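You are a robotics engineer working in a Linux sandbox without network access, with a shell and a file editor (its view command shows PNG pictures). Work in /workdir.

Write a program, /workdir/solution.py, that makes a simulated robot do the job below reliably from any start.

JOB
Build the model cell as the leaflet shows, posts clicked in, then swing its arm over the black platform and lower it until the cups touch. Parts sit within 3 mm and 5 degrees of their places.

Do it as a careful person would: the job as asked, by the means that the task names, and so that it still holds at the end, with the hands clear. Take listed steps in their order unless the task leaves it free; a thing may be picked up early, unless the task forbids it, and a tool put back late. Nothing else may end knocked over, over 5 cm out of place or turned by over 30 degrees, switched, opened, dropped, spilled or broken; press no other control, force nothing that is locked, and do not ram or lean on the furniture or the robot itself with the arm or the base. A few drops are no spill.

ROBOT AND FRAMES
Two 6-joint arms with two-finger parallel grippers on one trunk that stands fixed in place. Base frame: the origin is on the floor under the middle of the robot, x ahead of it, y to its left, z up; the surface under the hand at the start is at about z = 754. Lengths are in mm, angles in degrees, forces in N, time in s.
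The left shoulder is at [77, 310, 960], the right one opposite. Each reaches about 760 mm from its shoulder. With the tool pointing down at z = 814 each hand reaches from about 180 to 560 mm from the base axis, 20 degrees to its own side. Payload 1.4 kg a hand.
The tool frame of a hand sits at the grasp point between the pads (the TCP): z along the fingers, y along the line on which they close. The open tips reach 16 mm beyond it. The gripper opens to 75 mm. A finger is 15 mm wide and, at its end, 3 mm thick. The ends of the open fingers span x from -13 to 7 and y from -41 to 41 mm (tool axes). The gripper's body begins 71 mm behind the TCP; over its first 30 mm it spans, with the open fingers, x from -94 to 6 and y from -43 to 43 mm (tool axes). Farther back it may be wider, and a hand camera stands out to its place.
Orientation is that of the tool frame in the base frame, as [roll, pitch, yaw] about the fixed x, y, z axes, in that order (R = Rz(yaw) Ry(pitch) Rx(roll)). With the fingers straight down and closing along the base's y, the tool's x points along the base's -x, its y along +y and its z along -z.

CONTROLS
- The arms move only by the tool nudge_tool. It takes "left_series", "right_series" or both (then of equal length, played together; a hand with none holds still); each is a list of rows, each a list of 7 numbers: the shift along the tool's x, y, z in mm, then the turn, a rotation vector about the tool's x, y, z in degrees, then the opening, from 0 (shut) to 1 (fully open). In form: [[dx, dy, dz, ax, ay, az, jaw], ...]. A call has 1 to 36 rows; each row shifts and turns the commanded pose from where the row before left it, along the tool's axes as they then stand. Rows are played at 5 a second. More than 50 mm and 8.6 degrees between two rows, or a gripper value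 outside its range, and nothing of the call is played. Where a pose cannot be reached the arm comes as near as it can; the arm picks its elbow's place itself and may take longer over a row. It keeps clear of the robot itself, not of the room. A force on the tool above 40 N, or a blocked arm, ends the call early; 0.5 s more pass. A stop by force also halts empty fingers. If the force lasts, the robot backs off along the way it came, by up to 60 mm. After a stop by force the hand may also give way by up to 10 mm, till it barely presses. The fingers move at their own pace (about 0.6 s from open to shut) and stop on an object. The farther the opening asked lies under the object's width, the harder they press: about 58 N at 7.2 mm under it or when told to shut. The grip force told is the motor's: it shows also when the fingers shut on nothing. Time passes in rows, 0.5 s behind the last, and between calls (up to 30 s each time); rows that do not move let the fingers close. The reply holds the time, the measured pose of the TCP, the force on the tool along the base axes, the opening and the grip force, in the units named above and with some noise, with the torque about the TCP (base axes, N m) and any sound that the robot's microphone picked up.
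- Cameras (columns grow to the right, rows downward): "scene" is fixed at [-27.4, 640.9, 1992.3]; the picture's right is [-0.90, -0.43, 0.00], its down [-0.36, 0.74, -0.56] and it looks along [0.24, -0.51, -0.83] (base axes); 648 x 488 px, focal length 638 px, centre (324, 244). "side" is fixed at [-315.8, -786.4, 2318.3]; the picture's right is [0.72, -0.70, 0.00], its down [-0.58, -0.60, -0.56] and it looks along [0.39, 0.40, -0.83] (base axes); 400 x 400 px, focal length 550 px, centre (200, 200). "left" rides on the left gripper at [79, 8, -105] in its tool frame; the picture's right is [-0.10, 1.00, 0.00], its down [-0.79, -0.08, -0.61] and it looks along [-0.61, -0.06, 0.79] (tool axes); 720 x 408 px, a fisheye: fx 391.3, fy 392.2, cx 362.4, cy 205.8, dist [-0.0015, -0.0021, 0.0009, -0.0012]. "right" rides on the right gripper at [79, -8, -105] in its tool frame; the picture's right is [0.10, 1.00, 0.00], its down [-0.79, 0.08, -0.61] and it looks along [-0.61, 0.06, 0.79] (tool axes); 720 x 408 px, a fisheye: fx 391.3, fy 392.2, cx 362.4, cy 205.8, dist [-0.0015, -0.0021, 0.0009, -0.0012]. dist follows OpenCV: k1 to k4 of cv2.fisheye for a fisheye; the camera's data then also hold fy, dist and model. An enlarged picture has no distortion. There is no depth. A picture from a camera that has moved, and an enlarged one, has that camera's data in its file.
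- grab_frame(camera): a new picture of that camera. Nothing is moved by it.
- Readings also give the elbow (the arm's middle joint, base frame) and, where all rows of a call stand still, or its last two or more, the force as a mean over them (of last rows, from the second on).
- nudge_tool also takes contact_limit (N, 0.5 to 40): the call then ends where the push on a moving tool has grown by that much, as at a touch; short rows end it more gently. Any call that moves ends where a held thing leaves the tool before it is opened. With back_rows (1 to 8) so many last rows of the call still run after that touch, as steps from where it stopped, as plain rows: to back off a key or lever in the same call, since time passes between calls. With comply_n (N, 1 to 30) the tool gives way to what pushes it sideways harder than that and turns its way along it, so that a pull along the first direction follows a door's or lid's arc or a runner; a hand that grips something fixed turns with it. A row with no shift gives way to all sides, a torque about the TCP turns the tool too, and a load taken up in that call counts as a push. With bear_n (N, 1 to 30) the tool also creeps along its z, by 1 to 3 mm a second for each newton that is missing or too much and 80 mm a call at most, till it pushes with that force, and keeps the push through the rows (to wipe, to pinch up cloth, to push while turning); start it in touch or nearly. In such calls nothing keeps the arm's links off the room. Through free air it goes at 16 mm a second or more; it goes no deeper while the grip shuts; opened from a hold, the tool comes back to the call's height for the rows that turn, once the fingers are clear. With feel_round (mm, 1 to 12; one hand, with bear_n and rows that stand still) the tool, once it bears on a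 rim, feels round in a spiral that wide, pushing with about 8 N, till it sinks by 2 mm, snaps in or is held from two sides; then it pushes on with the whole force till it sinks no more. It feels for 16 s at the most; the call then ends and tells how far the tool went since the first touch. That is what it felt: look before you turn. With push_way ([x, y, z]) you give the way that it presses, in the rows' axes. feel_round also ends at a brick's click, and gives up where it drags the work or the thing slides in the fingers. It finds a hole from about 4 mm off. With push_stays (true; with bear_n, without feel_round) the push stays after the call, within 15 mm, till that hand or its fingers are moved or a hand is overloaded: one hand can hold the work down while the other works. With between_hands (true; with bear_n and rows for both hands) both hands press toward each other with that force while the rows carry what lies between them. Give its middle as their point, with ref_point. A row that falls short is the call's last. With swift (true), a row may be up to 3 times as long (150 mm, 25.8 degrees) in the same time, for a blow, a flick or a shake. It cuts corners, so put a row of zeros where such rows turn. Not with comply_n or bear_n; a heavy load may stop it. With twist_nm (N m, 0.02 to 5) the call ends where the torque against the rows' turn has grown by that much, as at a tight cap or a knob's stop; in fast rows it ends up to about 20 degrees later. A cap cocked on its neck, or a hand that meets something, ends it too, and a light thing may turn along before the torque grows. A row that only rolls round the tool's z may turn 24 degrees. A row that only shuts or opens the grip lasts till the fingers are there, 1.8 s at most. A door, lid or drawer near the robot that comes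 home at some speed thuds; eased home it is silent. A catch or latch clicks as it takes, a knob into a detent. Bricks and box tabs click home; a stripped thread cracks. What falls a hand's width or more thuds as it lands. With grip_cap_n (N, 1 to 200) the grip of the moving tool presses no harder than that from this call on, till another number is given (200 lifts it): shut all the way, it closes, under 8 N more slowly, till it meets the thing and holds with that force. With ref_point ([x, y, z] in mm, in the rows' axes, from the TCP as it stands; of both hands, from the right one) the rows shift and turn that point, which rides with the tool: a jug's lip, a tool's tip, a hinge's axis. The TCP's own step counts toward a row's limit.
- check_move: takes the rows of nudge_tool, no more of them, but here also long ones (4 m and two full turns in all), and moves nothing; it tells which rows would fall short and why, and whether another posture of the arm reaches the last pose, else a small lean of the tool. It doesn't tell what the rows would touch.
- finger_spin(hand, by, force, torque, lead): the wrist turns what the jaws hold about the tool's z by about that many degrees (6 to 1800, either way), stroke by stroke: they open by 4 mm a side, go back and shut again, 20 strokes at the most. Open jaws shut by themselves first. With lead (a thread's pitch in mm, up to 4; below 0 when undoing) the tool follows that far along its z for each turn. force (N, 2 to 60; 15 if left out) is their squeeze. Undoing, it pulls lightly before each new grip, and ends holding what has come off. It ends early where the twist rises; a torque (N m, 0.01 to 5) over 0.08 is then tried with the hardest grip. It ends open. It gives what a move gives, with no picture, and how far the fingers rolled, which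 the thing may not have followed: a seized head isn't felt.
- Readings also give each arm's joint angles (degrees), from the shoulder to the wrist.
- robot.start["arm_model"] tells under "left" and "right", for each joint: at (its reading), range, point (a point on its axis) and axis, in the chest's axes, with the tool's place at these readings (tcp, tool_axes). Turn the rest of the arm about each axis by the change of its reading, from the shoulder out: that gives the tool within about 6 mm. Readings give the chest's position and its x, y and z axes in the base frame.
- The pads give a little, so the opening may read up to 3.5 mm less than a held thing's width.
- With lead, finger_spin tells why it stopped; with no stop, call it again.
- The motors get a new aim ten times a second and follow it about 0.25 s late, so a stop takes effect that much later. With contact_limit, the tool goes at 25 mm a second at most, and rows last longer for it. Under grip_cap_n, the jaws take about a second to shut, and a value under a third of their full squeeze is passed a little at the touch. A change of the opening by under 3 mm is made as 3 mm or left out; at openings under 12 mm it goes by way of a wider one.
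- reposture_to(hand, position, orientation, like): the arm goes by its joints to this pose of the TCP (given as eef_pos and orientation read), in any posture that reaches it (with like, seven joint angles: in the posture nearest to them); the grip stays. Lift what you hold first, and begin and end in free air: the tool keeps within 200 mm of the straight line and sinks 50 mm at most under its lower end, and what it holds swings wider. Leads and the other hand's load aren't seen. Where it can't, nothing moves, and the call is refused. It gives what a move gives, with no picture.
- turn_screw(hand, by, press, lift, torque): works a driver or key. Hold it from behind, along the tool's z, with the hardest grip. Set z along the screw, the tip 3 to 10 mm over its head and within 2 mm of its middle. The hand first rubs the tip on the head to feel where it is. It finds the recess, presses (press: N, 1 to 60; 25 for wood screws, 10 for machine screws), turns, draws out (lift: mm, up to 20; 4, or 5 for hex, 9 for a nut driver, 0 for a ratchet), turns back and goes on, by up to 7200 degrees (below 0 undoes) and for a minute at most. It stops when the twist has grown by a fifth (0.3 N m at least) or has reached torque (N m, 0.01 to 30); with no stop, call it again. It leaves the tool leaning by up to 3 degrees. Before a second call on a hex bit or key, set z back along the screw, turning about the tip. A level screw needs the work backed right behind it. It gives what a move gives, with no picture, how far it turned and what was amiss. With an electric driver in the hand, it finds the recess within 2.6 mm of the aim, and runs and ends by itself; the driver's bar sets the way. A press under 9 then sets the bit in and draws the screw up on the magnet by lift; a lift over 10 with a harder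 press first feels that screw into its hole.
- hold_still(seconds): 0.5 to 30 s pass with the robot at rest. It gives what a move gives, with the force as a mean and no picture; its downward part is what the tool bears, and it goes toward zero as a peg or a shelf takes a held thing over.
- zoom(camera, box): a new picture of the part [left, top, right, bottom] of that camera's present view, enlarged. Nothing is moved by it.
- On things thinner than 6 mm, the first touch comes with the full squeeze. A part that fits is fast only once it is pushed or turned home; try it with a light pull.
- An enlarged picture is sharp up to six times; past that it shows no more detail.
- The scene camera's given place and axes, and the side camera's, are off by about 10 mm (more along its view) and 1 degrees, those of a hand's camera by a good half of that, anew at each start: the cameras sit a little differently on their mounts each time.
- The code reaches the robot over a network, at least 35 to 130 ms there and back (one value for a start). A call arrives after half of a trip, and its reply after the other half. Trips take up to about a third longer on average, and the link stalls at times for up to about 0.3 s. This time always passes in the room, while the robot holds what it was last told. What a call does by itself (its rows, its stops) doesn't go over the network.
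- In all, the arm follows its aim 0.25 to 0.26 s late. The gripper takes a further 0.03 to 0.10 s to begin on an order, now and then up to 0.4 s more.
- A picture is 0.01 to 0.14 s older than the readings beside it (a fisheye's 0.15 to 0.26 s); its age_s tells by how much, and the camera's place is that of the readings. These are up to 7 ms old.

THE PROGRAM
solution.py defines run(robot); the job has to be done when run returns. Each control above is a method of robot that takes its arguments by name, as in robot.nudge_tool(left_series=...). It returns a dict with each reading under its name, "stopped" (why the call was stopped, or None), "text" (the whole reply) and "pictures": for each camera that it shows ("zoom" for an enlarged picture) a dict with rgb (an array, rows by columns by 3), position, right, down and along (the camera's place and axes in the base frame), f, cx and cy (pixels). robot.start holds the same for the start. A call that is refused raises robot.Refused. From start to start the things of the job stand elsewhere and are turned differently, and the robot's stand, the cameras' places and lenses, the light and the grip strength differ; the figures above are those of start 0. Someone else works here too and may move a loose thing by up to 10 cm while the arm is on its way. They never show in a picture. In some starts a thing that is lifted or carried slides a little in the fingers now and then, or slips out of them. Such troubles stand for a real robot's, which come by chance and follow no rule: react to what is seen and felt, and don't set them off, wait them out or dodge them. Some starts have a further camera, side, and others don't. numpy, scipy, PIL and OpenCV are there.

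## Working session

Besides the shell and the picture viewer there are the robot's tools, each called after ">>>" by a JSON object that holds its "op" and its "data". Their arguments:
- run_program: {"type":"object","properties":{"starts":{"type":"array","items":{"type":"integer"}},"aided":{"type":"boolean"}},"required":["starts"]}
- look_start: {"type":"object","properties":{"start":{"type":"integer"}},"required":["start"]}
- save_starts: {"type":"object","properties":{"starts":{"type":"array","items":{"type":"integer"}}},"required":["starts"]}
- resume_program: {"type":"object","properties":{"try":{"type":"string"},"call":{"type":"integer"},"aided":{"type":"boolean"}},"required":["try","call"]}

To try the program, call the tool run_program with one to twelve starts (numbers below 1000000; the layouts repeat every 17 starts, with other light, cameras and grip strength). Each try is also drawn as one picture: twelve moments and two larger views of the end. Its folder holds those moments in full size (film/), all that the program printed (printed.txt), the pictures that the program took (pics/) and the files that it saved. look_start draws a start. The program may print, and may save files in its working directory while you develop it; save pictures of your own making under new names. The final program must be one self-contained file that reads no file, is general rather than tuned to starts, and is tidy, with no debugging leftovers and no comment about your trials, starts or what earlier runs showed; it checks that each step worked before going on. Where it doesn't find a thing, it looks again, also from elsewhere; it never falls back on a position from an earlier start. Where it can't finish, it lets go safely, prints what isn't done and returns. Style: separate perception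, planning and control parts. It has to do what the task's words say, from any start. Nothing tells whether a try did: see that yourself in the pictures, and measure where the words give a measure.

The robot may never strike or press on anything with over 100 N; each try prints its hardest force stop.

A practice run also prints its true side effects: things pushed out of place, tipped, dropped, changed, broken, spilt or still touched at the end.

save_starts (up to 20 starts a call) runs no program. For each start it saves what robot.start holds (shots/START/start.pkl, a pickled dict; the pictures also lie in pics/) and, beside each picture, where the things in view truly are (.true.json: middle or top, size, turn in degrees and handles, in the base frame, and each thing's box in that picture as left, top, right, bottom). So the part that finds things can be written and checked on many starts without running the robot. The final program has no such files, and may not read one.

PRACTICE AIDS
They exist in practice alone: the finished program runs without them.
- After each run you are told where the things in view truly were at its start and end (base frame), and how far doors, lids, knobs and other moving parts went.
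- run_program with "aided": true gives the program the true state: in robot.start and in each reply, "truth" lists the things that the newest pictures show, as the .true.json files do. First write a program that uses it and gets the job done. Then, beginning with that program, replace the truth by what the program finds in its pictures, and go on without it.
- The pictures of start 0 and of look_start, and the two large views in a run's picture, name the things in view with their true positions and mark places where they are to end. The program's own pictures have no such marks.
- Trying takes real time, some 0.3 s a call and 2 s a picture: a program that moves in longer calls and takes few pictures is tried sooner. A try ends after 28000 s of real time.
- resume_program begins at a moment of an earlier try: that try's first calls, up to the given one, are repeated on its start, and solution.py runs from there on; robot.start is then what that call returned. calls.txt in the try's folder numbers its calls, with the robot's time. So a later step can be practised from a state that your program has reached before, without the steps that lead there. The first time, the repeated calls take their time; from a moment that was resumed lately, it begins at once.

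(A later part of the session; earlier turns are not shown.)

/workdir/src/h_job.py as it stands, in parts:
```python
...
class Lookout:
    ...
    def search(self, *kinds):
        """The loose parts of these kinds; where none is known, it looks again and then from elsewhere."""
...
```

```bash
cd /workdir; cat > lg.py <<'E'
import sys,re,glob
run,a,b=sys.argv[1],int(sys.argv[2]),int(sys.argv[3]); allp=len(sys.argv)>4
for l in open(glob.glob(f'runs/{run}*/out.txt')[0]):
    m=re.match(r'\s*[\d.]+ c(\d+)\s+(.*)',l)
    if not m:
        print(l.rstrip()[:150]); continue
    c,t=int(m[1]),m[2]
    if not a<=c<=b: continue
    if t.startswith('play') and not allp and not re.search(r'w [\d.]+ \S|grip_cap',t): continue
    if t.startswith('route') and not allp: continue
    if t.startswith('plate sh') and not (allp and sys.argv[4]=='p'): continue
    t=re.sub(r'\s+',' ',t).replace('[ ','[').replace(' ]',']').replace('.0,',',').replace('.0)',')').replace("'",'').replace('. ',' ').replace('.]',']').replace('-0 ','0 ')
    if t.startswith(('held','resting')): t=re.sub(r' h-?\d+ tilt',' t',t)
    print(c,t[:200])
E
python3 lg.py 025_start3 18 60 a
```

```text
18 play l 7 p[-119 319.2 189.5] h-50 l5 err [-0.6 -0.5 -0.9] r0.5 F [1 0 -0] w 75.0
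19 route 2 clear 99..83 q [-41 -1 108 61 89 -7] t0.0
20 play l 14 p[-176.8 650.8 208.8] h31 l11 err [2.3 -2.2 0.9] r0.2 F [0 -1 1] w 75.0
20 model [70.02 35.23] guesses 1 [70 35] t0.2
22 stock [(ch, -70, 487), (ch, -30, 251), (ch, 94, 463), (po, 42, 247), (po, 46, 295), (po, 46, 343), (pl, -174, -277)] t46.2
22 plan cheese [-30 251 1] (257, left, 40, -15) t6.6
22 route 2 clear 83..34 q [39 14 132 -4 105 21] t0.0
23 play l 16 p[-62.2 260.1 82.2] h-15 l40 err [1.7 0.3 2.7] r0.3 F [-1 0 -0] w 75.0
24 resting cheese [-30.5 251.9 1.9] t [0 0] d [0 0 0 -0.4 1.1 0.9] *0.95/116 0.94/115 TRUE [-29 251 1] -7.0
24 stock [(ch, -70, 487), (ch, -31, 252), (ch, 94, 463), (po, 42, 247), (po, 46, 295), (po, 46, 343), (pl, -174, -277)] t0.0
25 play l 4 p[-52.9 257.9 44.7] h-15 l40 err [-1.3 0.3 -0] r0.3 F [-1 0 0] w 75.0
26 resting cheese [-30.6 252.5 1.8] t [0 -0] d [0 0 0 -0.1 0.6 -0.1] *0.81/111 0.82/113 TRUE [-29 251 1] -7.0
27 play l 6 p[-38.7 254.8 6.8] h-15 l40 err [-0.9 0.4 1.7] r0.4 F [0 0 0] w 75.0
28 play l 3 p[-36.8 253.5 4.8] h-15 l40 err [0.1 -0.5 1.4] r0.2 F [-1 0 -0] w 75.0
29 play l 0 {grip_cap_n: 200} p[-35.9 253.1 4.9] h-15 l40 err [1 -0.9 1.5] r0.1 F [-1 0 1] w 49.6
30 play l 6 p[-37.8 254.2 49.5] h-15 l39 err [-1.9 0.9 -5.4] r0.8 F [0 -1 -1] w 49.6
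31 held cheese [-30.7 251.6 45.2] t [1.4 -0.8] d [0.3 0.8 0 2.7 -0.9 -0.5] 0.43/59 *0.67/85 TRUE [-31 252 45] -7.0
31 route 3 clear 36..25 q [50 31 117 -10 94 6] t0.2
32 play l 8 p[-79.8 125.2 41.7] h-45 l41 err [0.9 -0.8 -1.7] r0.4 F [-1 2 1] w 49.6
33 held cheese [-72.5 119.6 37.5] t [0.7 -0.6] d [0.5 0.6 0 0.1 -0.4 -0.4] 0.42/57 *0.67/84 TRUE [-73 121 38] -36.0
34 play l 4 p[-81.4 126.3 28.9] h-45 l41 err [0.7 0.2 0.3] r0.5 F [1 0 -0] w 49.6
35 held cheese [-74.9 121.1 24.3] t [0.4 0] d [-0.3 -0.2 0 0.2 0 0.1] 0.28/39 *0.56/71 TRUE [-76 122 25] -36.0
36 play l 8 p[-80.9 126 19.1] h-45 l42 err [1.1 0.4 2.2] r0.3 F [0 1 2] w 49.6
37 held cheese False t [-0.4 0.1] d [0.2 -0.2 0 3.2 -2.5 -1.5] 0.28/38 0.37/47 TRUE [-75 121 16] -37.0
37 TROUBLE Trouble the cheese is not in the hand
38 play l 40 {contact_limit: 6} p[-68.6 112.7 21.8] h-45 l46 err [0 0 0] r0.0 F [1 0 -0] w 49.6 stopped in row 5 (left hand): the force on the tool changed by as much as was asked; the commanded pose now
39 play l 0 p[-69.9 113.8 20.4] h-45 l46 err [-1.3 1.1 -1.5] r0.6 F [0 0 0] w 57.6
40 play l 0 p[-71.5 115.6 18.6] h-45 l45 err [-2.9 2.9 -3.3] r0.9 F [1 -1 1] w 74.6
41 play l 4 p[-73.3 118.2 64.2] h-45 l44 err [-1.8 2.5 -4.4] r1.0 F [0 0 -0] w 74.6
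41 route 3 clear 50..83 q [-40 -1 108 61 89 -7] t1.1
42 play l 25 p[-180.4 653.5 213.2] h31 l10 err [-1.1 1.4 4.6] r1.2 F [0 0 -1] w 74.6
42 route 2 clear 82..82 q [-47 0 108 64 91 -11] t0.0
43 play r 2 p[-217.9 -328.4 208.9] h-39 l11 err [-1.2 0.5 1.4] r0.2 F [0 0 -0] w 75.0
45 stock [(ch, -70, 487), (ch, 94, 463), (po, 42, 247), (po, 46, 295), (po, 46, 343), (pl, -174, -277), (ch, -62, 111)] t0.1
45 plan cheese [-62 111 15] (268, left, 30, -60) t4.0
45 route 3 clear 82..56 q [47 29 100 21 84 -9] t0.2
46 play l 21 p[-78.4 140.5 94.9] h-60 l29 err [-2.5 5.9 -1.5] r1.0 F [0 1 0] w 74.6
47 resting cheese [-62.8 109.4 15.5] t [0 -0] d [0 0 0 -0.6 -1.5 0.5] *0.96/133 0.96/132 TRUE [-63 109 15] -37.0
47 stock [(ch, -70, 487), (ch, 94, 463), (po, 42, 247), (po, 46, 295), (po, 46, 343), (pl, -174, -277), (ch, -63, 109)] t0.0
48 play l 4 p[-72.2 129.6 60.2] h-60 l29 err [-0.6 5 -0] r0.7 F [-1 0 1] w 74.6
49 resting cheese [-62.7 109.2 15.3] t [0 -0] d [0 0 0 0 -0.2 -0.2] *0.91/124 TRUE [-63 109 15] -37.0
50 play l 6 p[-68.7 119.9 18.5] h-60 l29 err [-2.6 4.9 -1] r1.1 F [-1 0 0] w 74.6
51 play l 3 p[-65.2 114.5 19.3] h-60 l29 err [-1.6 4.5 -1.1] r0.7 F [-1 1 0] w 74.6
52 play l 0 {grip_cap_n: 200} p[-64.2 113 19.7] h-60 l30 err [-0.7 3 -0.7] r0.4 F [2 -2 -1] w 50.2
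53 play l 5 p[-68.2 119 61] h-60 l28 err [-3.9 5.9 -8.9] r1.6 F [0 0 -1] w 50.2
54 held cheese [-66.1 114.5 56.3] t [1.4 -1.5] d [0 -0.1 0 0.6 -1.1 0.9] *0.50/69 0.53/73 TRUE [-66 114 56] -37.0
54 route 2 clear 41..25 q [48 36 102 11 84 -8] t0.0
55 play l 3 p[-80.9 130.7 37.9] h-60 l29 err [-3.2 6 -5.7] r1.3 F [0 -1 -1] w 50.2
56 held cheese [-77.5 126.1 32.8] t [0.9 -1.1] d [0 0 0 0.2 -0.9 -0.7] *0.50/69 0.53/73 TRUE [-77 127 33] -37.0
57 play l 4 p[-80.5 130.1 27.9] h-60 l29 err [-2.1 5.1 -1.9] r1.1 F [-1 1 -0] w 50.2
58 play l 3 p[-76.3 124.6 28.7] h-60 l29 err [0.1 4.6 -2.7] r0.9 F [-1 1 0] w 50.2
59 held cheese [-72.9 120.2 24.3] t [0.6 -0.7] d [0 0 0 0 0.1 0.1] *0.50/69 0.53/73 TRUE [-73 120 25] -38.0
60 play l 8 p[-78.7 122.8 19.1] h-60 l30 err [-1.2 2.9 1.8] r0.7 F [-1 1 2] w 50.2
```

```bash
cd /workdir && cat > crop.py <<'E'
# crop.py run x0 y0 x1 y1 scale cols calls...   (coordinates in the 720x408 picture)
import sys,glob,cv2,numpy as np
run=glob.glob(f'runs/{sys.argv[1]}*')[0]; x0,y0,x1,y1=[2*int(v) for v in sys.argv[2:6]]; s=float(sys.argv[6]); cols=int(sys.argv[7]); ims=[]
for c in sys.argv[8:]:
    im=cv2.resize(cv2.imread(f'{run}/fit_{int(c):03d}.jpg')[y0:y1,x0:x1],None,fx=s,fy=s,interpolation=cv2.INTER_AREA); cv2.putText(im,c,(3,14),0,.5,(0,255,0),1); ims.append(im)
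h=max(i.shape[0] for i in ims);w=max(i.shape[1] for i in ims);W=np.zeros((h*((len(ims)+cols-1)//cols),w*cols,3),np.uint8)
for k,i in enumerate(ims): W[k//cols*h:k//cols*h+i.shape[0],k%cols*w:k%cols*w+i.shape[1]]=i
cv2.imwrite('v/a.png',W)
E
python3 crop.py 025_start3 220 50 500 290 0.75 3 26 31 33 35 37 54
```

```text
(no output)
```

View /workdir/v/a.png

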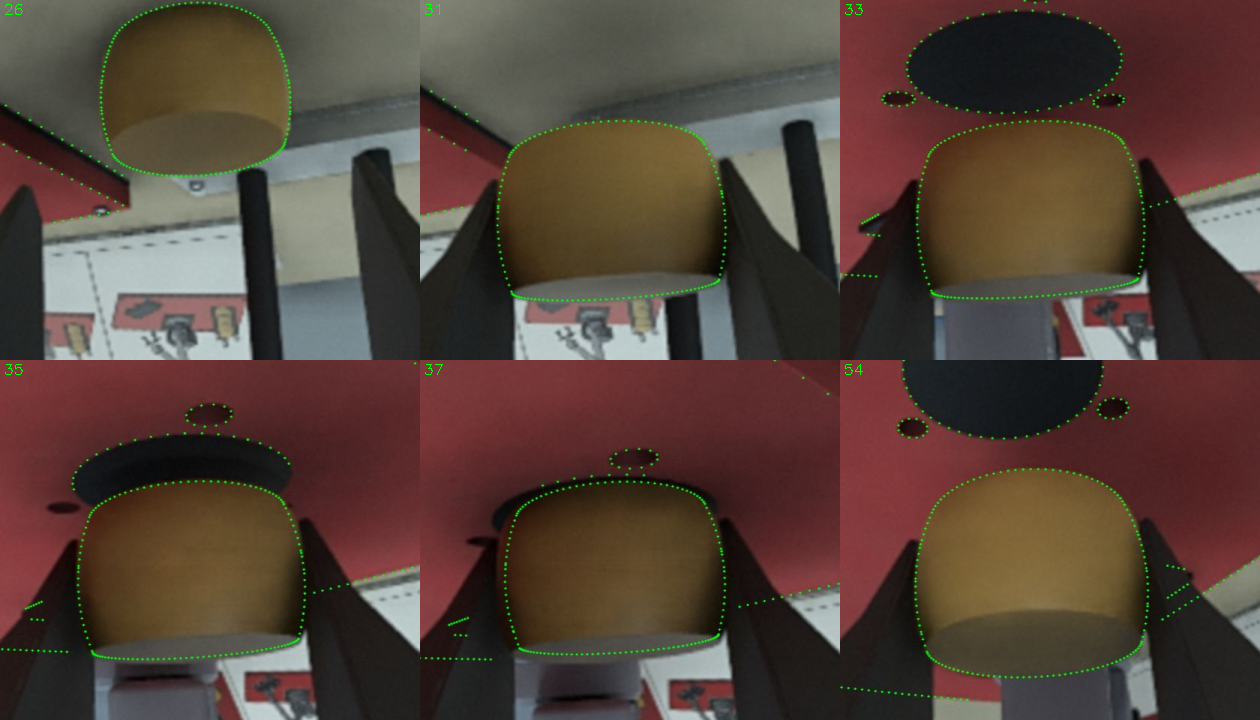

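```bash
cd /workdir && python3 lg.py 025_start3 60 150 | cut -c1-150 | grep -v grip_cap | head -70
```

```text
61 held cheese [-75.5 118.8 15.6] t [0.2 0.1] d [0 0 0 -0.2 0.7 0.7] *0.47/65 0.51/70 TRUE [-75 119 15] -38.0
63 held cheese [-75 118.9 16.2] t [0 0.3] d [0 0 0 -0.1 0.5 0.4] *0.46/63 0.48/66 TRUE [-75 118 15] -38.0
65 held cheese [-75.8 119.6 16] t [0.2 0] d [0 0 0 0 0 -0] *0.46/63 0.49/67 TRUE [-75 119 15] -38.0
69 resting cheese [-75.5 119.2 15.3] t [0 -0] d [0 0 0 0.3 -0.3 0.3] *0.90/124 TRUE [-75 119 15] -38.0
69 plan cheese [-70 487 1] (255, left, 0, 0) t2.7
71 resting cheese [-70.6 490.1 2.7] t [0 -0] d [0 0 0 -0.4 3.3 1.7] *0.96/131 0.96/131 TRUE [-69 490 1] -64.0
71 stock [(ch, -71, 490), (ch, 94, 463), (po, 42, 247), (po, 46, 295), (po, 46, 343), (pl, -174, -277)] t0.0
73 resting cheese [-70.8 490.3 3] t [0 -0] d [0 0 0 -0.3 0.1 0.4] *0.98/137 TRUE [-69 490 1] -64.0
79 held cheese [-72.6 493.5 52.5] t [1.5 -1.1] d [-0.1 0 0 0.5 0.1 -0.7] *0.94/130 0.94/130 TRUE [-71 493 51] -64.0
81 held cheese [-76.3 123.4 67.9] t [0 -0.7] d [-0.1 -0.1 0 -0.1 0 0] *0.63/88 0.65/91 TRUE [-76 124 67] -34.0
84 held cheese [-73.3 120 54.2] t [0.2 -0.8] d [-0.1 -0.1 0 0.1 0 -0.1] *0.63/88 0.63/87 TRUE [-73 120 54] -34.0
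86 held cheese [-75.3 120.1 45.5] t [0.4 -0.3] d [0 0 0 0.1 0 -0.1] *0.61/85 0.62/86 TRUE [-75 120 45] -33.0
90 resting cheese [-75.5 120 45.9] t [0 -0] d [0 0 0 -0.3 0 0.9] *0.61/86 0.64/90 TRUE [-75 120 45] -33.0
90 plan cheese [94 463 1] (258, left, 10, 0) t3.1
92 plate None
92 resting cheese [92.1 465.3 2.4] t [0 -0] d [0 0 0 -1.8 2.5 1.4] *0.98/136 0.98/136 TRUE [93 465 1] 45.0
92 stock [(ch, 92, 465), (po, 42, 247), (po, 46, 295), (po, 46, 343), (pl, -174, -277)] t0.0
94 plate None
94 resting cheese [91.8 465.5 2.4] t [0 -0] d [0 0 0 -0.3 0.1 0.1] *0.99/138 TRUE [93 465 1] 45.0
100 plate None
100 held cheese [89.3 468.9 44.6] t [1.7 -0.9] d [-0.2 0 0 0.7 0.1 -0.2] *0.88/121 0.87/120 TRUE [90 468 43] 45.0
102 held cheese [-78.9 124.8 98.7] t [1.1 -0.6] d [-0.1 0.1 0 -0.2 0.3 0.2] *0.62/86 0.65/90 TRUE [-79 124 98] 0.0
105 held cheese [-74.8 120.1 82.4] t [0.9 -0.3] d [0 0 0 0.3 -0.4 -0.3] *0.58/80 0.59/82 TRUE [-75 120 82] 0.0
107 held cheese [-73 119.7 75.8] t [0 -0] d [0 0 0 0 0 -0.1] *0.57/78 0.57/78 TRUE [-73 119 75] 1.0
109 held cheese [-74.1 121 75.8] t [0 -0.1] d [0 0 0 -0.1 0.1 0] *0.57/78 0.57/78 TRUE [-74 121 75] 1.0
111 held cheese [-73 119.8 75.9] t [-0.2 0.1] d [0 0 0 0 -0.1 -0] *0.57/78 0.57/79 TRUE [-73 119 75] 1.0
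113 held cheese [-75.5 122.6 75.7] t [0.1 -0.3] d [0 0 0 -0.1 0.1 0] *0.57/78 0.57/78 TRUE [-75 122 75] 1.0
115 held cheese [-74.1 120.2 75.8] t [-0.2 -0] d [0 0 0 0 0 -0] *0.57/79 0.57/79 TRUE [-74 120 75] 1.0
119 resting cheese [-74.3 120.6 76.2] t [0 -0] d [0 0 0 -0.2 0.4 1.2] *0.64/89 0.65/91 TRUE [-74 120 75] 0.0
124 resting cheese [-74.9 118.6 15.2] t [0 -0] d [0 0 0 0.6 -0.6 -0.1] *0.88/90 TRUE [-75 119 15] -38.0
124 resting cheese [-74.9 118.6 14.9] t [5.1 -1.3] d [1.3 5.1 0 0.6 -1.4 -31] 0.33/39 *0.86/98 TRUE [-75 119 15] -38.0
124 resting cheese [-73.8 119.8 75.1] t [0 0] d [0 0 0 0.5 -0.8 -1.1] *0.62/170 0.63/174 TRUE [-74 120 75] 0.0
124 stock [(po, 42, 247), (po, 46, 295), (po, 46, 343), (pl, -174, -277)] t0.0
124 plan post [42 247 0] (201, right, 30, 75) t2.0
126 plate None
126 resting post False t [0 0] d [0 0 0 -3.1 0.5 -0] 0.02/1 TRUE [45 247 0] -90.0
126 stock [(po, 42, 247), (po, 46, 295), (po, 46, 343), (pl, -174, -277)] t0.0
126 plan post [46 295 0] (199, right, 40, 75) t2.0
128 plate None
128 resting post False t [0 0] d [0 0 0 4.2 0.4 0.1] 0.29/4 TRUE [45 295 0] -90.0
128 stock [(po, 46, 295), (po, 46, 343), (pl, -174, -277)] t1.5
128 plan post [46 343 0] None t2.0
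130 stock [(pl, -174, -277), (ly, 103, 196), (ly, 40, 333), (po, -18, 282)] t3.7
130 plan post [-18 282 0] (205, right, 30, 45) t2.1
132 plate None
132 resting post False t [0 -0] d [0 0 0 0.4 -0.4 -0] 0.02/1 TRUE [45 295 0] -90.0
132 stock [(pl, -174, -277), (ly, 103, 196), (ly, 40, 333), (po, -18, 282)] t0.0
132 plan lying post [103 196 -8] None t1.3
132 plan lying post [40 333 -8] None t1.3
134 stock [(pl, -174, -277), (ly, 41, 240)] t3.3
134 plan lying post [41 240 -8] None t1.3
136 stock [(pl, -174, -277), (ly, 115, 307)] t3.2
136 plan lying post [115 307 -8] None t1.2
138 stock [(pl, -174, -277)] t3.2
141 plate None
141 stock [(pl, -174, -277)] t1.4
143 plate None
143 stock [(pl, -174, -277)] t1.7
145 plate None
145 stock [(pl, -174, -277), (po, 26, 350)] t2.1
145 plan post [26 350 0] (217, left, 0, -60) t3.2
147 resting post [44.9 343.1 0.6] t [0 -0] d [0 0 0 19.3 -6.7 0.6] 0.03/4 *1.00/118 TRUE [45 343 0] -90.0
147 stock [(pl, -174, -277), (po, 45, 343), (po, 42, 306), (po, 46, 254)] t1.8
147 TROUBLE Trouble no part for the next step could be picked up
```

```bash
cd /workdir && python3 lg.py 025_start1 20 125 | cut -c1-190 | grep -v 'grip_cap\|stock' | head -60
```

```text
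20 model [70.29 34.97] guesses 1 [70 35] t0.1
22 plan cheese [-96 327 1] (269, left, 0, 0) t7.7
24 resting cheese [-96.8 326.1 2.8] t [0 -0] d [0 0 0 -0.9 -0.7 1.8] *0.96/135 0.96/135 TRUE [-96 326 1] -124.0
26 resting cheese [-97 326.1 2.8] t [0 -0] d [0 0 0 -0.2 0 -0] *0.93/130 TRUE [-96 326 1] -124.0
31 held cheese [-97.6 327.3 49.6] t [0.2 -0.2] d [-0.1 0 0 1 0 -0.6] *0.89/124 0.90/124 TRUE [-97 327 48] -124.0
33 held cheese [-75.4 120.2 40.4] t [-0.3 0.1] d [0 -0.1 0 -0.1 -0.1 0.1] *0.68/95 0.68/94 TRUE [-75 121 39] -49.0
35 held cheese [-76.2 120.6 26.1] t [-0.2 -0] d [0 -0.1 0 -0.1 -0.1 0.1] *0.65/90 0.65/90 TRUE [-76 121 25] -49.0
37 held cheese [-75 119.9 16] t [-0.2 -0.2] d [0 -0.1 0 0 0 -0.1] *0.63/87 0.62/86 TRUE [-75 121 15] -49.0
41 resting cheese [-75 119.7 16.4] t [0 0] d [0 0 0 0 -0.1 1.4] *0.88/123 TRUE [-75 121 15] -49.0
41 plan cheese [120 219 1] (230, left, 20, 0) t3.5
43 resting cheese [118.5 222.8 2] t [0 -0] d [0 0 0 -1.6 4 1] *0.96/133 0.96/133 TRUE [119 222 1] 50.0
45 resting cheese [118.6 222 1.6] t [0 -0] d [0 0 0 0.1 -0.8 -0.4] *0.95/131 TRUE [119 222 1] 50.0
50 held cheese [115.3 221.7 42.9] t [0.8 -0.2] d [0 0 0 1 0 -0.3] *0.63/86 0.63/86 TRUE [116 222 43] 51.0
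52 held cheese [-75.5 120.5 67.3] t [0.4 0.1] d [-0.1 0 0 -0.1 0 -0] *0.48/66 0.47/65 TRUE [-75 120 67] 36.0
54 held cheese [-75.5 120.4 55.5] t [0.4 -0.1] d [0 0 0 -0.3 0.2 0.2] *0.39/54 0.40/55 TRUE [-75 120 55] 36.0
56 held cheese [-74.1 118.9 44.9] t [0 0.4] d [0 0 0 0.5 -0.3 -0.4] *0.43/44 0.43/44 TRUE [-74 119 45] 36.0
58 held cheese [-75 119.8 45.2] t [-0.1 0.1] d [0 0 0 0 0.1 0.2] *0.39/39 0.38/38 TRUE [-75 120 45] 36.0
62 resting cheese [-75.6 120.2 45.7] t [0 0] d [0 0 0 -0.7 0.4 0.7] *0.85/93 TRUE [-75 120 45] 36.0
62 plan cheese [132 371 1] (251, left, 10, -30) t2.3
64 plate None
64 resting cheese False t [0 0] d [0 0 0 0 0 0] 0.00/0 0.00/0 TRUE [130 370 1] -65.0
68 plate None
70 plate None
74 plate None
74 plan cheese [132 367 1] (251, left, 10, -30) t3.0
76 plate None
76 resting cheese [95.3 370.3 -22.8] t [6.1 0.2] d [-0.2 6.1 0 -36.8 3.4 -23.8] 0.00/0 0.36/28 *0.97/83 TRUE [130 370 1] -65.0
76 plan cheese [95 370 -23] (196, left, 10, -15) t4.5
78 plate None
78 resting cheese False t [6.1 0.2] d [0 0 0 0 0 0] 0.00/0 0.00/0 TRUE [130 370 1] -65.0
80 plan cheese [132 375 1] (251, left, 10, -30) t3.2
82 plate None
82 resting cheese [104.4 370.6 -18.8] t [4.9 -0] d [0 4.9 0 -27.7 -4.2 -19.8] 0.01/2 0.27/38 *1.00/140 TRUE [130 370 1] -65.0
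84 plate None
84 resting cheese False t [4.9 -0] d [0 0 0 0 0 0] 0.00/0 0.00/0 TRUE [130 370 1] -65.0
85 plan cheese [104 371 -19] (229, left, 10, -15) t4.1
87 resting cheese [130.2 369.5 1.8] t [0 0] d [0 -4.9 0 25.7 -1.2 20.6] 0.04/3 *0.96/133 TRUE [130 370 1] -65.0
89 plate None
89 resting cheese [132.8 368.7 1.6] t [0 -0] d [0 0 0 2.6 -0.8 -0.1] *0.95/132 TRUE [130 370 1] -65.0
94 plate None
94 held cheese [128 368.1 38.7] t [1.5 -0.1] d [0 0.1 0 0.1 0 -0.7] *0.92/127 0.91/125 TRUE [138 369 56] -65.0
95 play l 16 p[-90.2 127.9 89.9] h0 l9 err [0 0 0] r0.0 F [-4 3 -1] w 49.9 heard: thud stops so far: 1 stopped in row 17 (left hand): the arm was blocked; the commanded pose is now the measu
95 TROUBLE Halted the left arm did not get through its move
95 TROUBLE Trouble the cheese cannot be put down as it is held
96 play l 11 p[-96.4 322.3 34.2] h-15 l11 err [6 -5.2 2.3] r0.7 F [1 -1 -1] w 49.9 stops so far: 1
97 held cheese [-92.1 321 30.6] t [-0.3 0.3] d [0.1 0 0 0 0 0] *0.89/123 0.90/124 TRUE [-91 320 30] -65.0
98 play l 3 p[-94.7 320.4 21.4] h-15 l11 err [7.1 -6.8 4.4] r1.4 F [1 0 0] w 49.9 stops so far: 1
99 play l 3 p[-99.2 324.9 16.7] h-15 l11 err [7.1 -6.8 2.7] r1.3 F [0 -1 -0] w 49.9 stops so far: 1
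100 held cheese [-94.6 323.2 13.1] t [-0.9 0.7] d [0 0.1 0 -0.1 0 0.1] *0.88/122 0.90/124 TRUE [-94 323 12] -65.0
101 play l 8 p[-99.5 325.4 8.1] h-15 l11 err [8.3 -7.9 3.2] r1.6 F [0 0 0] w 49.9 stops so far: 1
102 held cheese [-94.4 324 4.5] t [-0.5 0.5] d [0 0.1 0 0.1 0 -0] *0.88/122 0.87/120 TRUE [-94 323 4] -66.0
103 play l 0 p[-99.9 325.5 8] h-15 l11 err [7.8 -7.8 3.1] r1.6 F [1 -2 -0] w 57.9 stops so far: 1
104 play l 0 p[-99.9 325.4 8] h-15 l11 err [7.8 -7.9 3.1] r1.6 F [1 0 -0] w 74.9 stops so far: 1
105 play l 4 p[-94.4 319.3 58.3] h-15 l12 err [5.6 -6 0.1] r1.0 F [1 -1 0] w 74.9 stops so far: 1
106 play l 11 p[-79.7 163.6 169] h-78 l6 err [5.1 -4.3 5.9] r1.8 F [0 1 0] w 74.9 stops so far: 1
108 play l 14 p[-148.9 112.7 150.5] h2 l21 err [5 -5.2 4.5] r1.1 F [1 -1 -0] w 74.9 stops so far: 1
109 resting cheese [-74.5 120.6 15.3] t [0 0] d [0 0 0 0.5 0.8 -1.1] *1.00/122 TRUE [-75 120 15] -49.0
109 resting cheese [-74.7 120.5 15.4] t [1.6 -0.4] d [0.4 1.6 0 0.9 0.4 -30.3] 0.05/14 *0.99/276 TRUE [-75 120 15] -49.0
110 play l 16 p[-202 563.2 202.4] h35 l11 err [5 -2.8 -4.3] r1.3 F [0 1 -0] w 74.9 stops so far: 1
111 play r 2 p[-197.3 -415.5 209.9] h-35 l11 err [-2.5 0.6 0.3] r0.2 F [1 -1 -1] w 74.9 stops so far: 1
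```

```bash
cd /workdir && python3 lg.py 025_start4 20 150 | cut -c1-150 | grep -v 'grip_cap\|stock' | head -70
```

```text
20 model [70.07 35.25] guesses 1 [70 35] t0.1
22 plan cheese [-169 283 1] (248, left, -10, -60) t8.3
24 resting cheese [-168.8 285.1 2.7] t [0 -0] d [0 0 0 0.1 2.3 1.7] *0.91/121 0.91/121 TRUE [-169 284 1] 41.0
26 resting cheese [-169 286 3.9] t [0 -0] d [0 0 0 -0.2 0.9 1.2] *0.95/126 TRUE [-169 284 1] 41.0
33 held cheese [-167.7 285.7 52.8] t [0.3 -0] d [0 0.1 0 1.1 -1.2 0.9] *0.84/118 0.86/121 TRUE [-167 284 50] 41.0
35 held cheese [-73.2 124.3 40.8] t [-0.6 -0.3] d [-0.1 0 0 -0.1 0 0.1] *0.79/110 0.79/110 TRUE [-72 125 39] 161.0
37 held cheese [-73.8 119.4 26.3] t [0.1 -0.2] d [0 0 0 0 0 -0] *0.78/109 0.79/110 TRUE [-73 120 25] 161.0
39 held cheese [-73.6 118.5 16.6] t [-0.2 -0] d [0 0 0 0.1 0.1 -0.1] *0.73/102 0.74/104 TRUE [-73 119 15] 161.0
41 held cheese [-75.5 119.2 16.7] t [0 0.1] d [0 0 0 0 0 0.1] *0.72/101 0.73/102 TRUE [-75 120 15] 160.0
45 resting cheese [-75 119.1 16.6] t [0 0] d [0 0 0 0.4 -0.1 1.6] *0.94/128 TRUE [-74 120 15] 160.0
45 plan cheese [-45 415 1] (253, left, 20, -15) t2.7
47 resting cheese [-46.8 418.6 2.6] t [0 -0] d [0 0 0 -1.8 3.8 1.6] *0.93/128 0.93/128 TRUE [-46 418 1] -12.0
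49 resting cheese [-47 418.2 2.3] t [0 -0] d [0 0 0 -0.3 -0.3 -0.3] *0.97/134 TRUE [-46 418 1] -12.0
56 held cheese [-48.9 419.5 49.3] t [0.5 -0.1] d [0 0 0 1.9 -0.4 0.2] *0.65/89 0.64/88 TRUE [-48 419 48] -12.0
58 held cheese [-76.1 120.4 69.4] t [0.4 -0] d [0 0 0 0 0 -0.1] *0.42/57 0.42/57 TRUE [-76 120 69] -27.0
60 held cheese [-76.1 120.7 56.9] t [0.4 0] d [0 0 0 -0.3 0.4 0.3] *0.36/49 0.36/50 TRUE [-75 120 56] -27.0
62 held cheese [-74.4 120.5 45.6] t [-0.2 0] d [0 0 0 0.1 0 0] *0.39/40 0.40/41 TRUE [-74 120 45] -27.0
66 resting cheese [-74.8 120.9 46.2] t [0 0] d [0 0 0 -0.4 0.4 1.2] *0.87/94 TRUE [-74 120 45] -27.0
66 plan cheese [171 379 1] (257, left, 10, -15) t2.4
68 plate None
68 resting cheese [170.5 378.8 2.1] t [0 -0] d [0 0 0 -0.6 0 1.1] *1.00/139 1.00/139 TRUE [171 381 1] -169.0
70 plate None
70 resting cheese [170.2 378.6 2.2] t [0 -0] d [0 0 0 -0.3 -0.2 0] *0.93/129 TRUE [171 381 1] -169.0
76 plate None
76 held cheese [166.7 378.3 46.1] t [0.7 -0.1] d [-0.1 0.1 0 0.2 0.1 -0.1] *0.88/122 0.89/123 TRUE [167 379 45] -169.0
78 held cheese [-75.7 122.3 100.3] t [0.1 -0.1] d [-0.2 0.1 0 -0.5 0.8 0.5] *0.65/90 0.66/91 TRUE [-75 121 99] 161.0
80 held cheese [-74.1 120 87.2] t [0 0.3] d [0 0 0 0.2 -0.4 -0.2] *0.62/85 0.62/85 TRUE [-73 119 87] 161.0
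82 held cheese [-74.3 119.7 75.8] t [0 0.3] d [0 0.1 0 0.1 -0.1 -0] *0.57/79 0.57/79 TRUE [-74 119 75] 161.0
86 resting cheese [-74.1 119.9 76.1] t [0 -0] d [0 0 0 0.2 0.1 1.1] *0.66/92 0.66/92 TRUE [-74 119 75] 161.0
91 resting cheese [-74.3 119.6 15.4] t [0 0] d [0 0 0 0.7 0.5 -1.2] *0.91/107 TRUE [-74 120 15] 160.0
91 resting cheese [-74 119.7 14.6] t [6.5 1.2] d [-1.2 6.5 0 0.8 -1.2 -31.6] 0.34/38 *0.95/105 TRUE [-74 120 15] 160.0
91 resting cheese [-73.2 119.3 75.2] t [0 0] d [0 0 0 0.8 -0.6 -0.9] *0.60/165 0.62/169 TRUE [-74 119 75] 161.0
91 plan post [47 251 0] (199, right, 30, 90) t3.9
93 plate None
93 resting post [47.4 248.7 0.3] t [0 0] d [0 0 0 0.3 -2.1 0.3] *1.00/51 0.57/42 TRUE [45 247 0] -90.0
95 plate None
95 resting post [45.1 248.6 1] t [0 0] d [0 0 0 -2.3 0 0.7] *0.93/66 TRUE [45 247 0] -90.0
101 plate None
101 held post [43.2 247.4 34.4] t [0.1 0.2] d [0 -0.3 0 0.3 0 -0.4] *0.78/93 0.84/100 TRUE [43 246 33] -90.0
103 held post [-30.8 119.5 27.4] t [2.5 0.1] d [0 1.9 0 -3.9 -0.1 0.1] *1.00/47 1.00/48 TRUE [-27 120 27] -180.0
105 held post [-40.8 117.4 14.9] t [1.2 0.3] d [-0.1 0.6 0 -1.2 -0.3 0.1] *1.00/28 1.00/28 TRUE [-37 118 15] -180.0
107 held post [-38.9 121.5 9.6] t [-0.5 -0.1] d [0 0.3 0 -0.6 0.1 0.1] *1.00/23 1.00/23 TRUE [-37 121 10] -180.0
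109 held post [-41.2 121.2 9.8] t [0.1 -0] d [0 0.2 0 -0.4 0 0] *1.00/23 1.00/23 TRUE [-38 121 10] -180.0
111 held post [-42 120.5 9.6] t [0.2 0.1] d [0 0 0 -0.1 0 0.1] *1.00/23 1.00/23 TRUE [-39 121 10] -180.0
113 held post [-42.5 120.8 9.7] t [0.1 -0.1] d [0.1 0.2 0 -0.4 0.1 0.1] *1.00/23 1.00/23 TRUE [-39 121 10] 180.0
115 held post [-42.7 120.1 9.7] t [0.2 0] d [0.1 0.1 0 -0.2 0.1 0] *1.00/22 1.00/22 TRUE [-40 120 9] -180.0
117 held post [-41.7 120.2 9.9] t [0.2 -0.1] d [0 0 0 -0.1 0 0.1] *1.00/23 1.00/23 TRUE [-39 120 10] 180.0
119 held post [-41 120.8 9.8] t [-0.1 -0.1] d [0 0 0 -0.1 0 0] *1.00/23 1.00/23 TRUE [-38 121 10] -180.0
121 held post [-41.9 119.6 9.8] t [-0.1 0] d [0 -0.1 0 0 0 0] *1.00/22 1.00/22 TRUE [-39 120 10] -180.0
123 held post [-40.9 120 9.9] t [-0.3 0] d [0 -0.2 0 0.2 0 0] *1.00/23 1.00/23 TRUE [-38 120 10] -180.0
125 held post [-41.6 120.3 10] t [-0.2 -0] d [0 -0.1 0 0.2 0 0] *1.00/23 1.00/23 TRUE [-39 120 10] -180.0
127 held post [-40.7 121 9.9] t [-0.3 -0.1] d [0 -0.1 0 0.1 0 0] *1.00/23 1.00/23 TRUE [-38 121 10] -180.0
129 held post [-41.2 120.5 10] t [-0.2 -0.2] d [0 -0.1 0 0.1 0 0.1] *1.00/23 1.00/23 TRUE [-39 120 10] 180.0
131 held post [-41.9 121.3 10.1] t [-0.1 -0.2] d [0 -0.1 0 0.2 0 0] *1.00/23 1.00/23 TRUE [-39 121 9] 180.0
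133 held post [-41.7 119.7 10.1] t [-0.2 0.1] d [0 -0.1 0 0.2 0 0] *1.00/23 1.00/23 TRUE [-39 120 9] -180.0
135 held post [-41.2 119.7 10.1] t [-0.2 0.2] d [0 -0.1 0 0.1 0 0] *1.00/23 1.00/23 TRUE [-39 120 9] -180.0
137 held post [-41.8 119.8 10.2] t [0 0.1] d [0 -0.1 0 0 0 0.1] *1.00/23 1.00/23 TRUE [-39 120 9] 180.0
137 TROUBLE Trouble a part does not go into its place
139 plate None
139 held post [43.7 251.5 26.2] t [0.8 -1.8] d [2 0.1 0 -0.1 3.4 0.2] *1.00/108 1.00/119 TRUE [45 249 24] -91.0
142 plate None
142 held post [42.2 248.1 13.8] t [0.5 -0.2] d [0.1 0 0 0 0.1 0.1] *0.78/86 0.78/86 TRUE [43 247 12] -91.0
144 plate None
144 held post [45.4 249.8 10.1] t [-0.5 -0.7] d [0.1 0 0 0 -0.1 0.2] *1.00/109 1.00/110 TRUE [45 249 8] -90.0
146 plate None
146 held post [45.2 248 6.5] t [-0.3 0.5] d [-0.2 0 0 0 -0.6 0.1] *0.98/104 0.89/106 TRUE [45 249 5] -90.0
```

```bash
cd /workdir && python3 lg.py 025_start1 94 95 a | cut -c1-330; grep -a "c95 " runs/025_start1/out.txt | head -1 | cut -c1-400; python3 - <<'E'
import cv2,numpy as np
ims=[cv2.resize(cv2.imread(f'runs/025_{r}/fit_{c:03d}.jpg'),None,fx=.45,fy=.45,interpolation=cv2.INTER_AREA) for r,c in [('start1',64),('start1',76),('start1',94),('start4',111),('start3',126),('start3',124)]]
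cv2.imwrite('v/a.png',np.vstack([np.hstack(ims[k:k+2]) for k in (0,2,4)]))
E
```

```text
94 plate None
94 held cheese [128 368.1 38.7] t [1.5 -0.1] d [0 0.1 0 0.1 0 -0.7] *0.92/127 0.91/125 TRUE [138 369 56] -65.0
94 route 4 clear 22..24 q [38 35 87 54 98 39] t0.8
95 play l 16 p[-90.2 127.9 89.9] h0 l9 err [0 0 0] r0.0 F [-4 3 -1] w 49.9 heard: thud stops so far: 1 stopped in row 17 (left hand): the arm was blocked; the commanded pose is now the measured one
95 TROUBLE Halted the left arm did not get through its move
95 TROUBLE Trouble the cheese cannot be put down as it is held
95 route 3 clear 10..27 q [10 23 126 26 91 -3] t0.3
 346.5 c95    play l 16  p[-90.2 127.9  89.9] h-0 l9 err [0. 0. 0.] r0.0 F [-4.  3. -1.] w 49.9 heard: thud stops so far: 1 stopped in row 17 (left hand): the arm was blocked; the commanded pose is now the measured one
```

View /workdir/v/a.png

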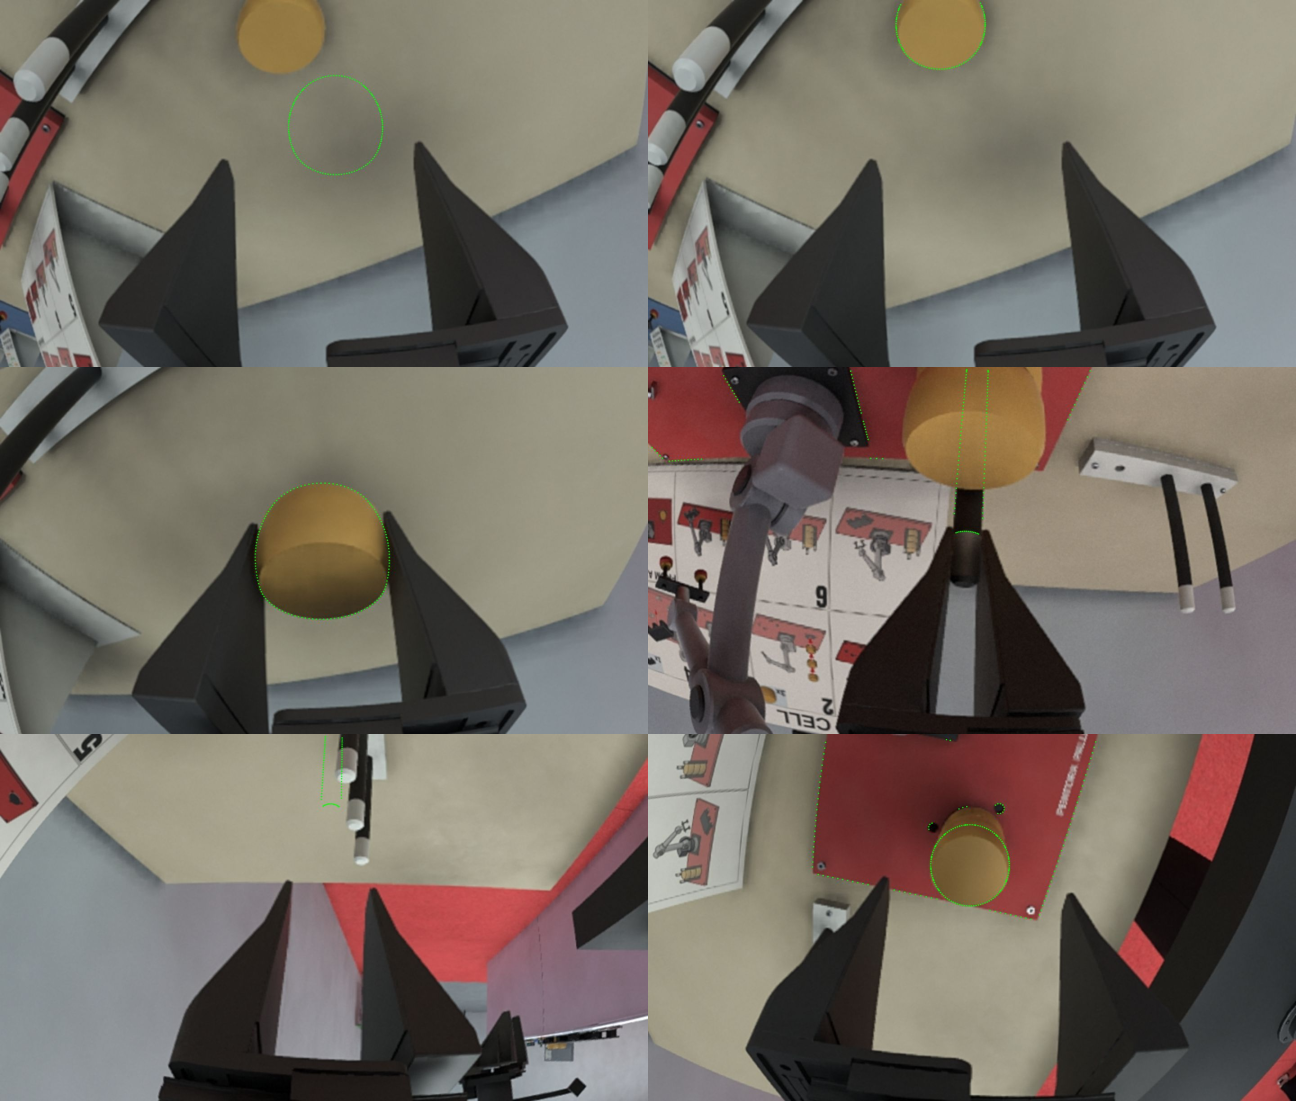

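```bash
cd /workdir && python3 lg.py 025_start1 41 95 p | grep -v 'grip_cap\|stock\|held' | cut -c1-135
```

```text
41 plate sh 1.00 n 92 rot [0.08 -0.07 -0.08] tcp [0.4 0 -0]
41 resting cheese [-75 119.7 16.4] t [0 0] d [0 0 0 0 -0.1 1.4] *0.88/123 TRUE [-75 121 15] -49.0
41 plan cheese [120 219 1] (230, left, 20, 0) t3.5
41 route 4 clear 22..29 q [19 55 57 53 98 19] t1.0
42 play l 19 p[101.5 217 85.3] h-1 l20 err [1.3 -1.8 1] r0.7 F [5 -3 0] w 74.9
43 plate sh 1.00 n 41 rot [-0.05 0.13 -0.06] tcp [-0.9 -0.6 -0.2]
43 resting cheese [118.5 222.8 2] t [0 -0] d [0 0 0 -1.6 4 1] *0.96/133 0.96/133 TRUE [119 222 1] 50.0
44 play l 4 p[104.4 220.7 48.2] h0 l20 err [-0.8 -2 0.5] r0.3 F [0 -1 1] w 74.9
45 plate sh 1.00 n 28 rot [-0.03 0.06 -0.08] tcp [-0.5 -1.2 -0.3]
45 resting cheese [118.6 222 1.6] t [0 -0] d [0 0 0 0.1 -0.8 -0.4] *0.95/131 TRUE [119 222 1] 50.0
46 play l 6 p[111.9 220.6 6.4] h0 l20 err [-0.7 -1.4 0.5] r0.2 F [-1 0 0] w 74.9
47 play l 3 p[113.7 221.4 6.7] h0 l20 err [0.4 -2 1.3] r0.2 F [0 0 0] w 74.9
49 play l 5 p[109.3 221.9 47.2] h0 l19 err [-4.2 0.5 -7.7] r1.0 F [1 0 -1] w 49.9
50 plate sh 1.00 n 26 rot [0.03 0.08 -0] tcp [-0.6 0.2 -0.7]
50 route 3 clear 24..24 q [40 29 103 32 100 25] t0.4
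51 play l 13 p[-82.2 121.5 71.3] h-15 l20 err [-1.1 -0.1 -2.5] r0.6 F [1 0 -1] w 49.9
52 plate sh 0.98 n 172 rot [0 0.03 0.02] tcp [0.8 0.5 -0.3]
53 play l 4 p[-81.6 121.4 59.4] h-15 l20 err [-0.1 0.2 0.4] r0.5 F [-1 0 0] w 49.9
54 plate sh 0.98 n 171 rot [-0.03 0.04 0.04] tcp [0.4 0.6 -0.1]
55 play l 8 p[-80.7 120.4 49.1] h-15 l20 err [0.7 -0.6 2.3] r0.4 F [-1 1 3] w 49.9
56 plate sh 0.97 n 166 rot [-0.04 0.05 0.03] tcp [0.4 0.4 -0.4]
57 play l 8 p[-81.5 120.7 49.3] h-15 l20 err [0.3 -0.8 1.9] r0.4 F [0 0 1] w 49.9
58 plate sh 0.97 n 167 rot [-0.04 0.04 0.03] tcp [0.5 0.6 -0.2]
59 play l 0 p[-81.5 121 49] h-15 l20 err [0.3 -0.5 1.6] r0.2 F [-1 0 0] w 57.9
60 play l 0 p[-80.8 120.8 48.8] h-15 l20 err [1 -0.7 1.4] r0.2 F [0 0 1] w 74.9
61 play l 4 p[-81.6 121.5 95.7] h-15 l20 err [-0.9 0.7 -3] r0.7 F [1 -1 -0] w 74.9
62 plate sh 0.99 n 173 rot [-0.02 -0.05 0.02] tcp [0.3 0.3 -0.6]
62 resting cheese [-75.6 120.2 45.7] t [0 0] d [0 0 0 -0.7 0.4 0.7] *0.85/93 TRUE [-75 120 45] 36.0
62 plan cheese [132 371 1] (251, left, 10, -30) t2.3
62 route 4 clear 24..36 q [1 75 17 83 88 -27] t0.8
63 play l 20 p[112.2 377.5 69.5] h-30 l7 err [-9.3 0.6 -14.6] r3.0 F [2 0 -1] w 74.9
64 plate None
64 resting cheese False t [0 0] d [0 0 0 0 0 0] 0.00/0 0.00/0 TRUE [130 370 1] -65.0
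66 route 2 clear 58..43 q [-69 -6 126 59 93 3] t0.0
67 play l 18 p[-325.7 564.9 150.5] h70 l4 err [-0.5 -7.6 -5.7] r1.4 F [0 -1 -1] w 74.9
68 plate None
68 route 2 clear 39..115 q [-69 38 69 71 93 2] t0.0
69 play l 8 p[-255.1 759.5 157.4] h70 l5 err [1.8 -0.9 0.8] r0.2 F [0 -2 -0] w 74.9
70 plate None
70 route 2 clear 115..43 q [-24 -5 126 59 93 2] t0.0
71 play l 11 p[-206.2 462.6 156.2] h25 l5 err [0.7 -1.2 -0.3] r0.1 F [1 0 1] w 74.9
72 plate sh 0.99 n 80 rot [-0.02 0.03 0.07] tcp [0 0.4 0.4]
72 route 2 clear 43..115 q [-24 38 69 71 93 2] t0.0
73 play l 8 p[-26.7 547.9 156.8] h25 l5 err [-1.1 -0.6 0.3] r0.3 F [-1 0 -1] w 74.9
74 plate None
74 plan cheese [132 367 1] (251, left, 10, -30) t3.0
74 route 2 clear 114..46 q [2 75 17 83 88 -26] t0.0
75 play l 10 p[119.4 371.5 85.9] h-30 l10 err [-2 -1.5 1.2] r0.3 F [1 0 0] w 74.9
76 plate None
76 resting cheese [95.3 370.3 -22.8] t [6.1 0.2] d [-0.2 6.1 0 -36.8 3.4 -23.8] 0.00/0 0.36/28 *0.97/83 TRUE [130 370 1] -65.0
76 plan cheese [95 370 -23] (196, left, 10, -15) t4.5
76 route 2 clear 46..31 q [1 67 39 74 90 -12] t0.0
77 play l 4 p[92.5 370.7 72.5] h-15 l6 err [4.5 -2.9 10.2] r2.1 F [-8 1 0] w 74.9
78 plate None
78 resting cheese False t [6.1 0.2] d [0 0 0 0 0 0] 0.00/0 0.00/0 TRUE [130 370 1] -65.0
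80 plan cheese [132 375 1] (251, left, 10, -30) t3.2
80 route 2 clear 33..44 q [1 75 17 83 88 -27] t0.0
81 play l 4 p[117.9 379.7 78.2] h-30 l9 err [-3.6 -1.2 -6.3] r1.3 F [2 0 -2] w 74.9
82 plate None
82 resting cheese [104.4 370.6 -18.8] t [4.9 -0] d [0 4.9 0 -27.7 -4.2 -19.8] 0.01/2 0.27/38 *1.00/140 TRUE [130 370 1] -65.0
83 play l 6 p[94.5 375.4 24.4] h-30 l5 err [-4.3 0.3 -3] r0.8 F [-7 0 -1] w 74.9
84 plate None
84 resting cheese False t [4.9 -0] d [0 0 0 0 0 0] 0.00/0 0.00/0 TRUE [130 370 1] -65.0
85 play l 3 p[93.8 375.5 61.2] h-30 l5 err [-1 -1.2 -4] r0.3 F [1 0 -1] w 74.9
85 plan cheese [104 371 -19] (229, left, 10, -15) t4.1
85 route 2 clear 22..37 q [1 68 34 76 90 -12] t0.0
86 play l 4 p[94.5 372 62.3] h-15 l5 err [-1.8 -1.8 -3.3] r0.4 F [1 0 -0] w 74.9
87 plate sh 0.97 n 33 rot [0.05 0.17 -0.22] tcp [-1.6 -0.1 -0.6]
87 resting cheese [130.2 369.5 1.8] t [0 0] d [0 -4.9 0 25.7 -1.2 20.6] 0.04/3 *0.96/133 TRUE [130 370 1] -65.0
88 play l 5 p[122.4 371.1 51.1] h-15 l10 err [1.1 -0.7 3.3] r0.3 F [-1 1 0] w 74.9
89 plate None
89 resting cheese [132.8 368.7 1.6] t [0 -0] d [0 0 0 2.6 -0.8 -0.1] *0.95/132 TRUE [130 370 1] -65.0
90 play l 6 p[128 369.6 8.1] h-15 l10 err [0.5 -0.5 2.4] r0.2 F [-1 0 0] w 74.9
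91 play l 3 p[127.6 369.4 6.3] h-15 l10 err [0.6 -1.1 2.8] r0.3 F [-2 0 1] w 74.9
93 play l 6 p[122.6 369.6 43] h-15 l9 err [-4.8 0.1 -11.5] r1.6 F [4 0 -2] w 49.9
94 plate None
94 route 4 clear 22..24 q [38 35 87 54 98 39] t0.8
95 play l 16 p[-90.2 127.9 89.9] h0 l9 err [0 0 0] r0.0 F [-4 3 -1] w 49.9 heard: thud stops so far: 1 stopped in row 17 (left hand): t
95 TROUBLE Halted the left arm did not get through its move
95 route 3 clear 10..27 q [10 23 126 26 91 -3] t0.3
```

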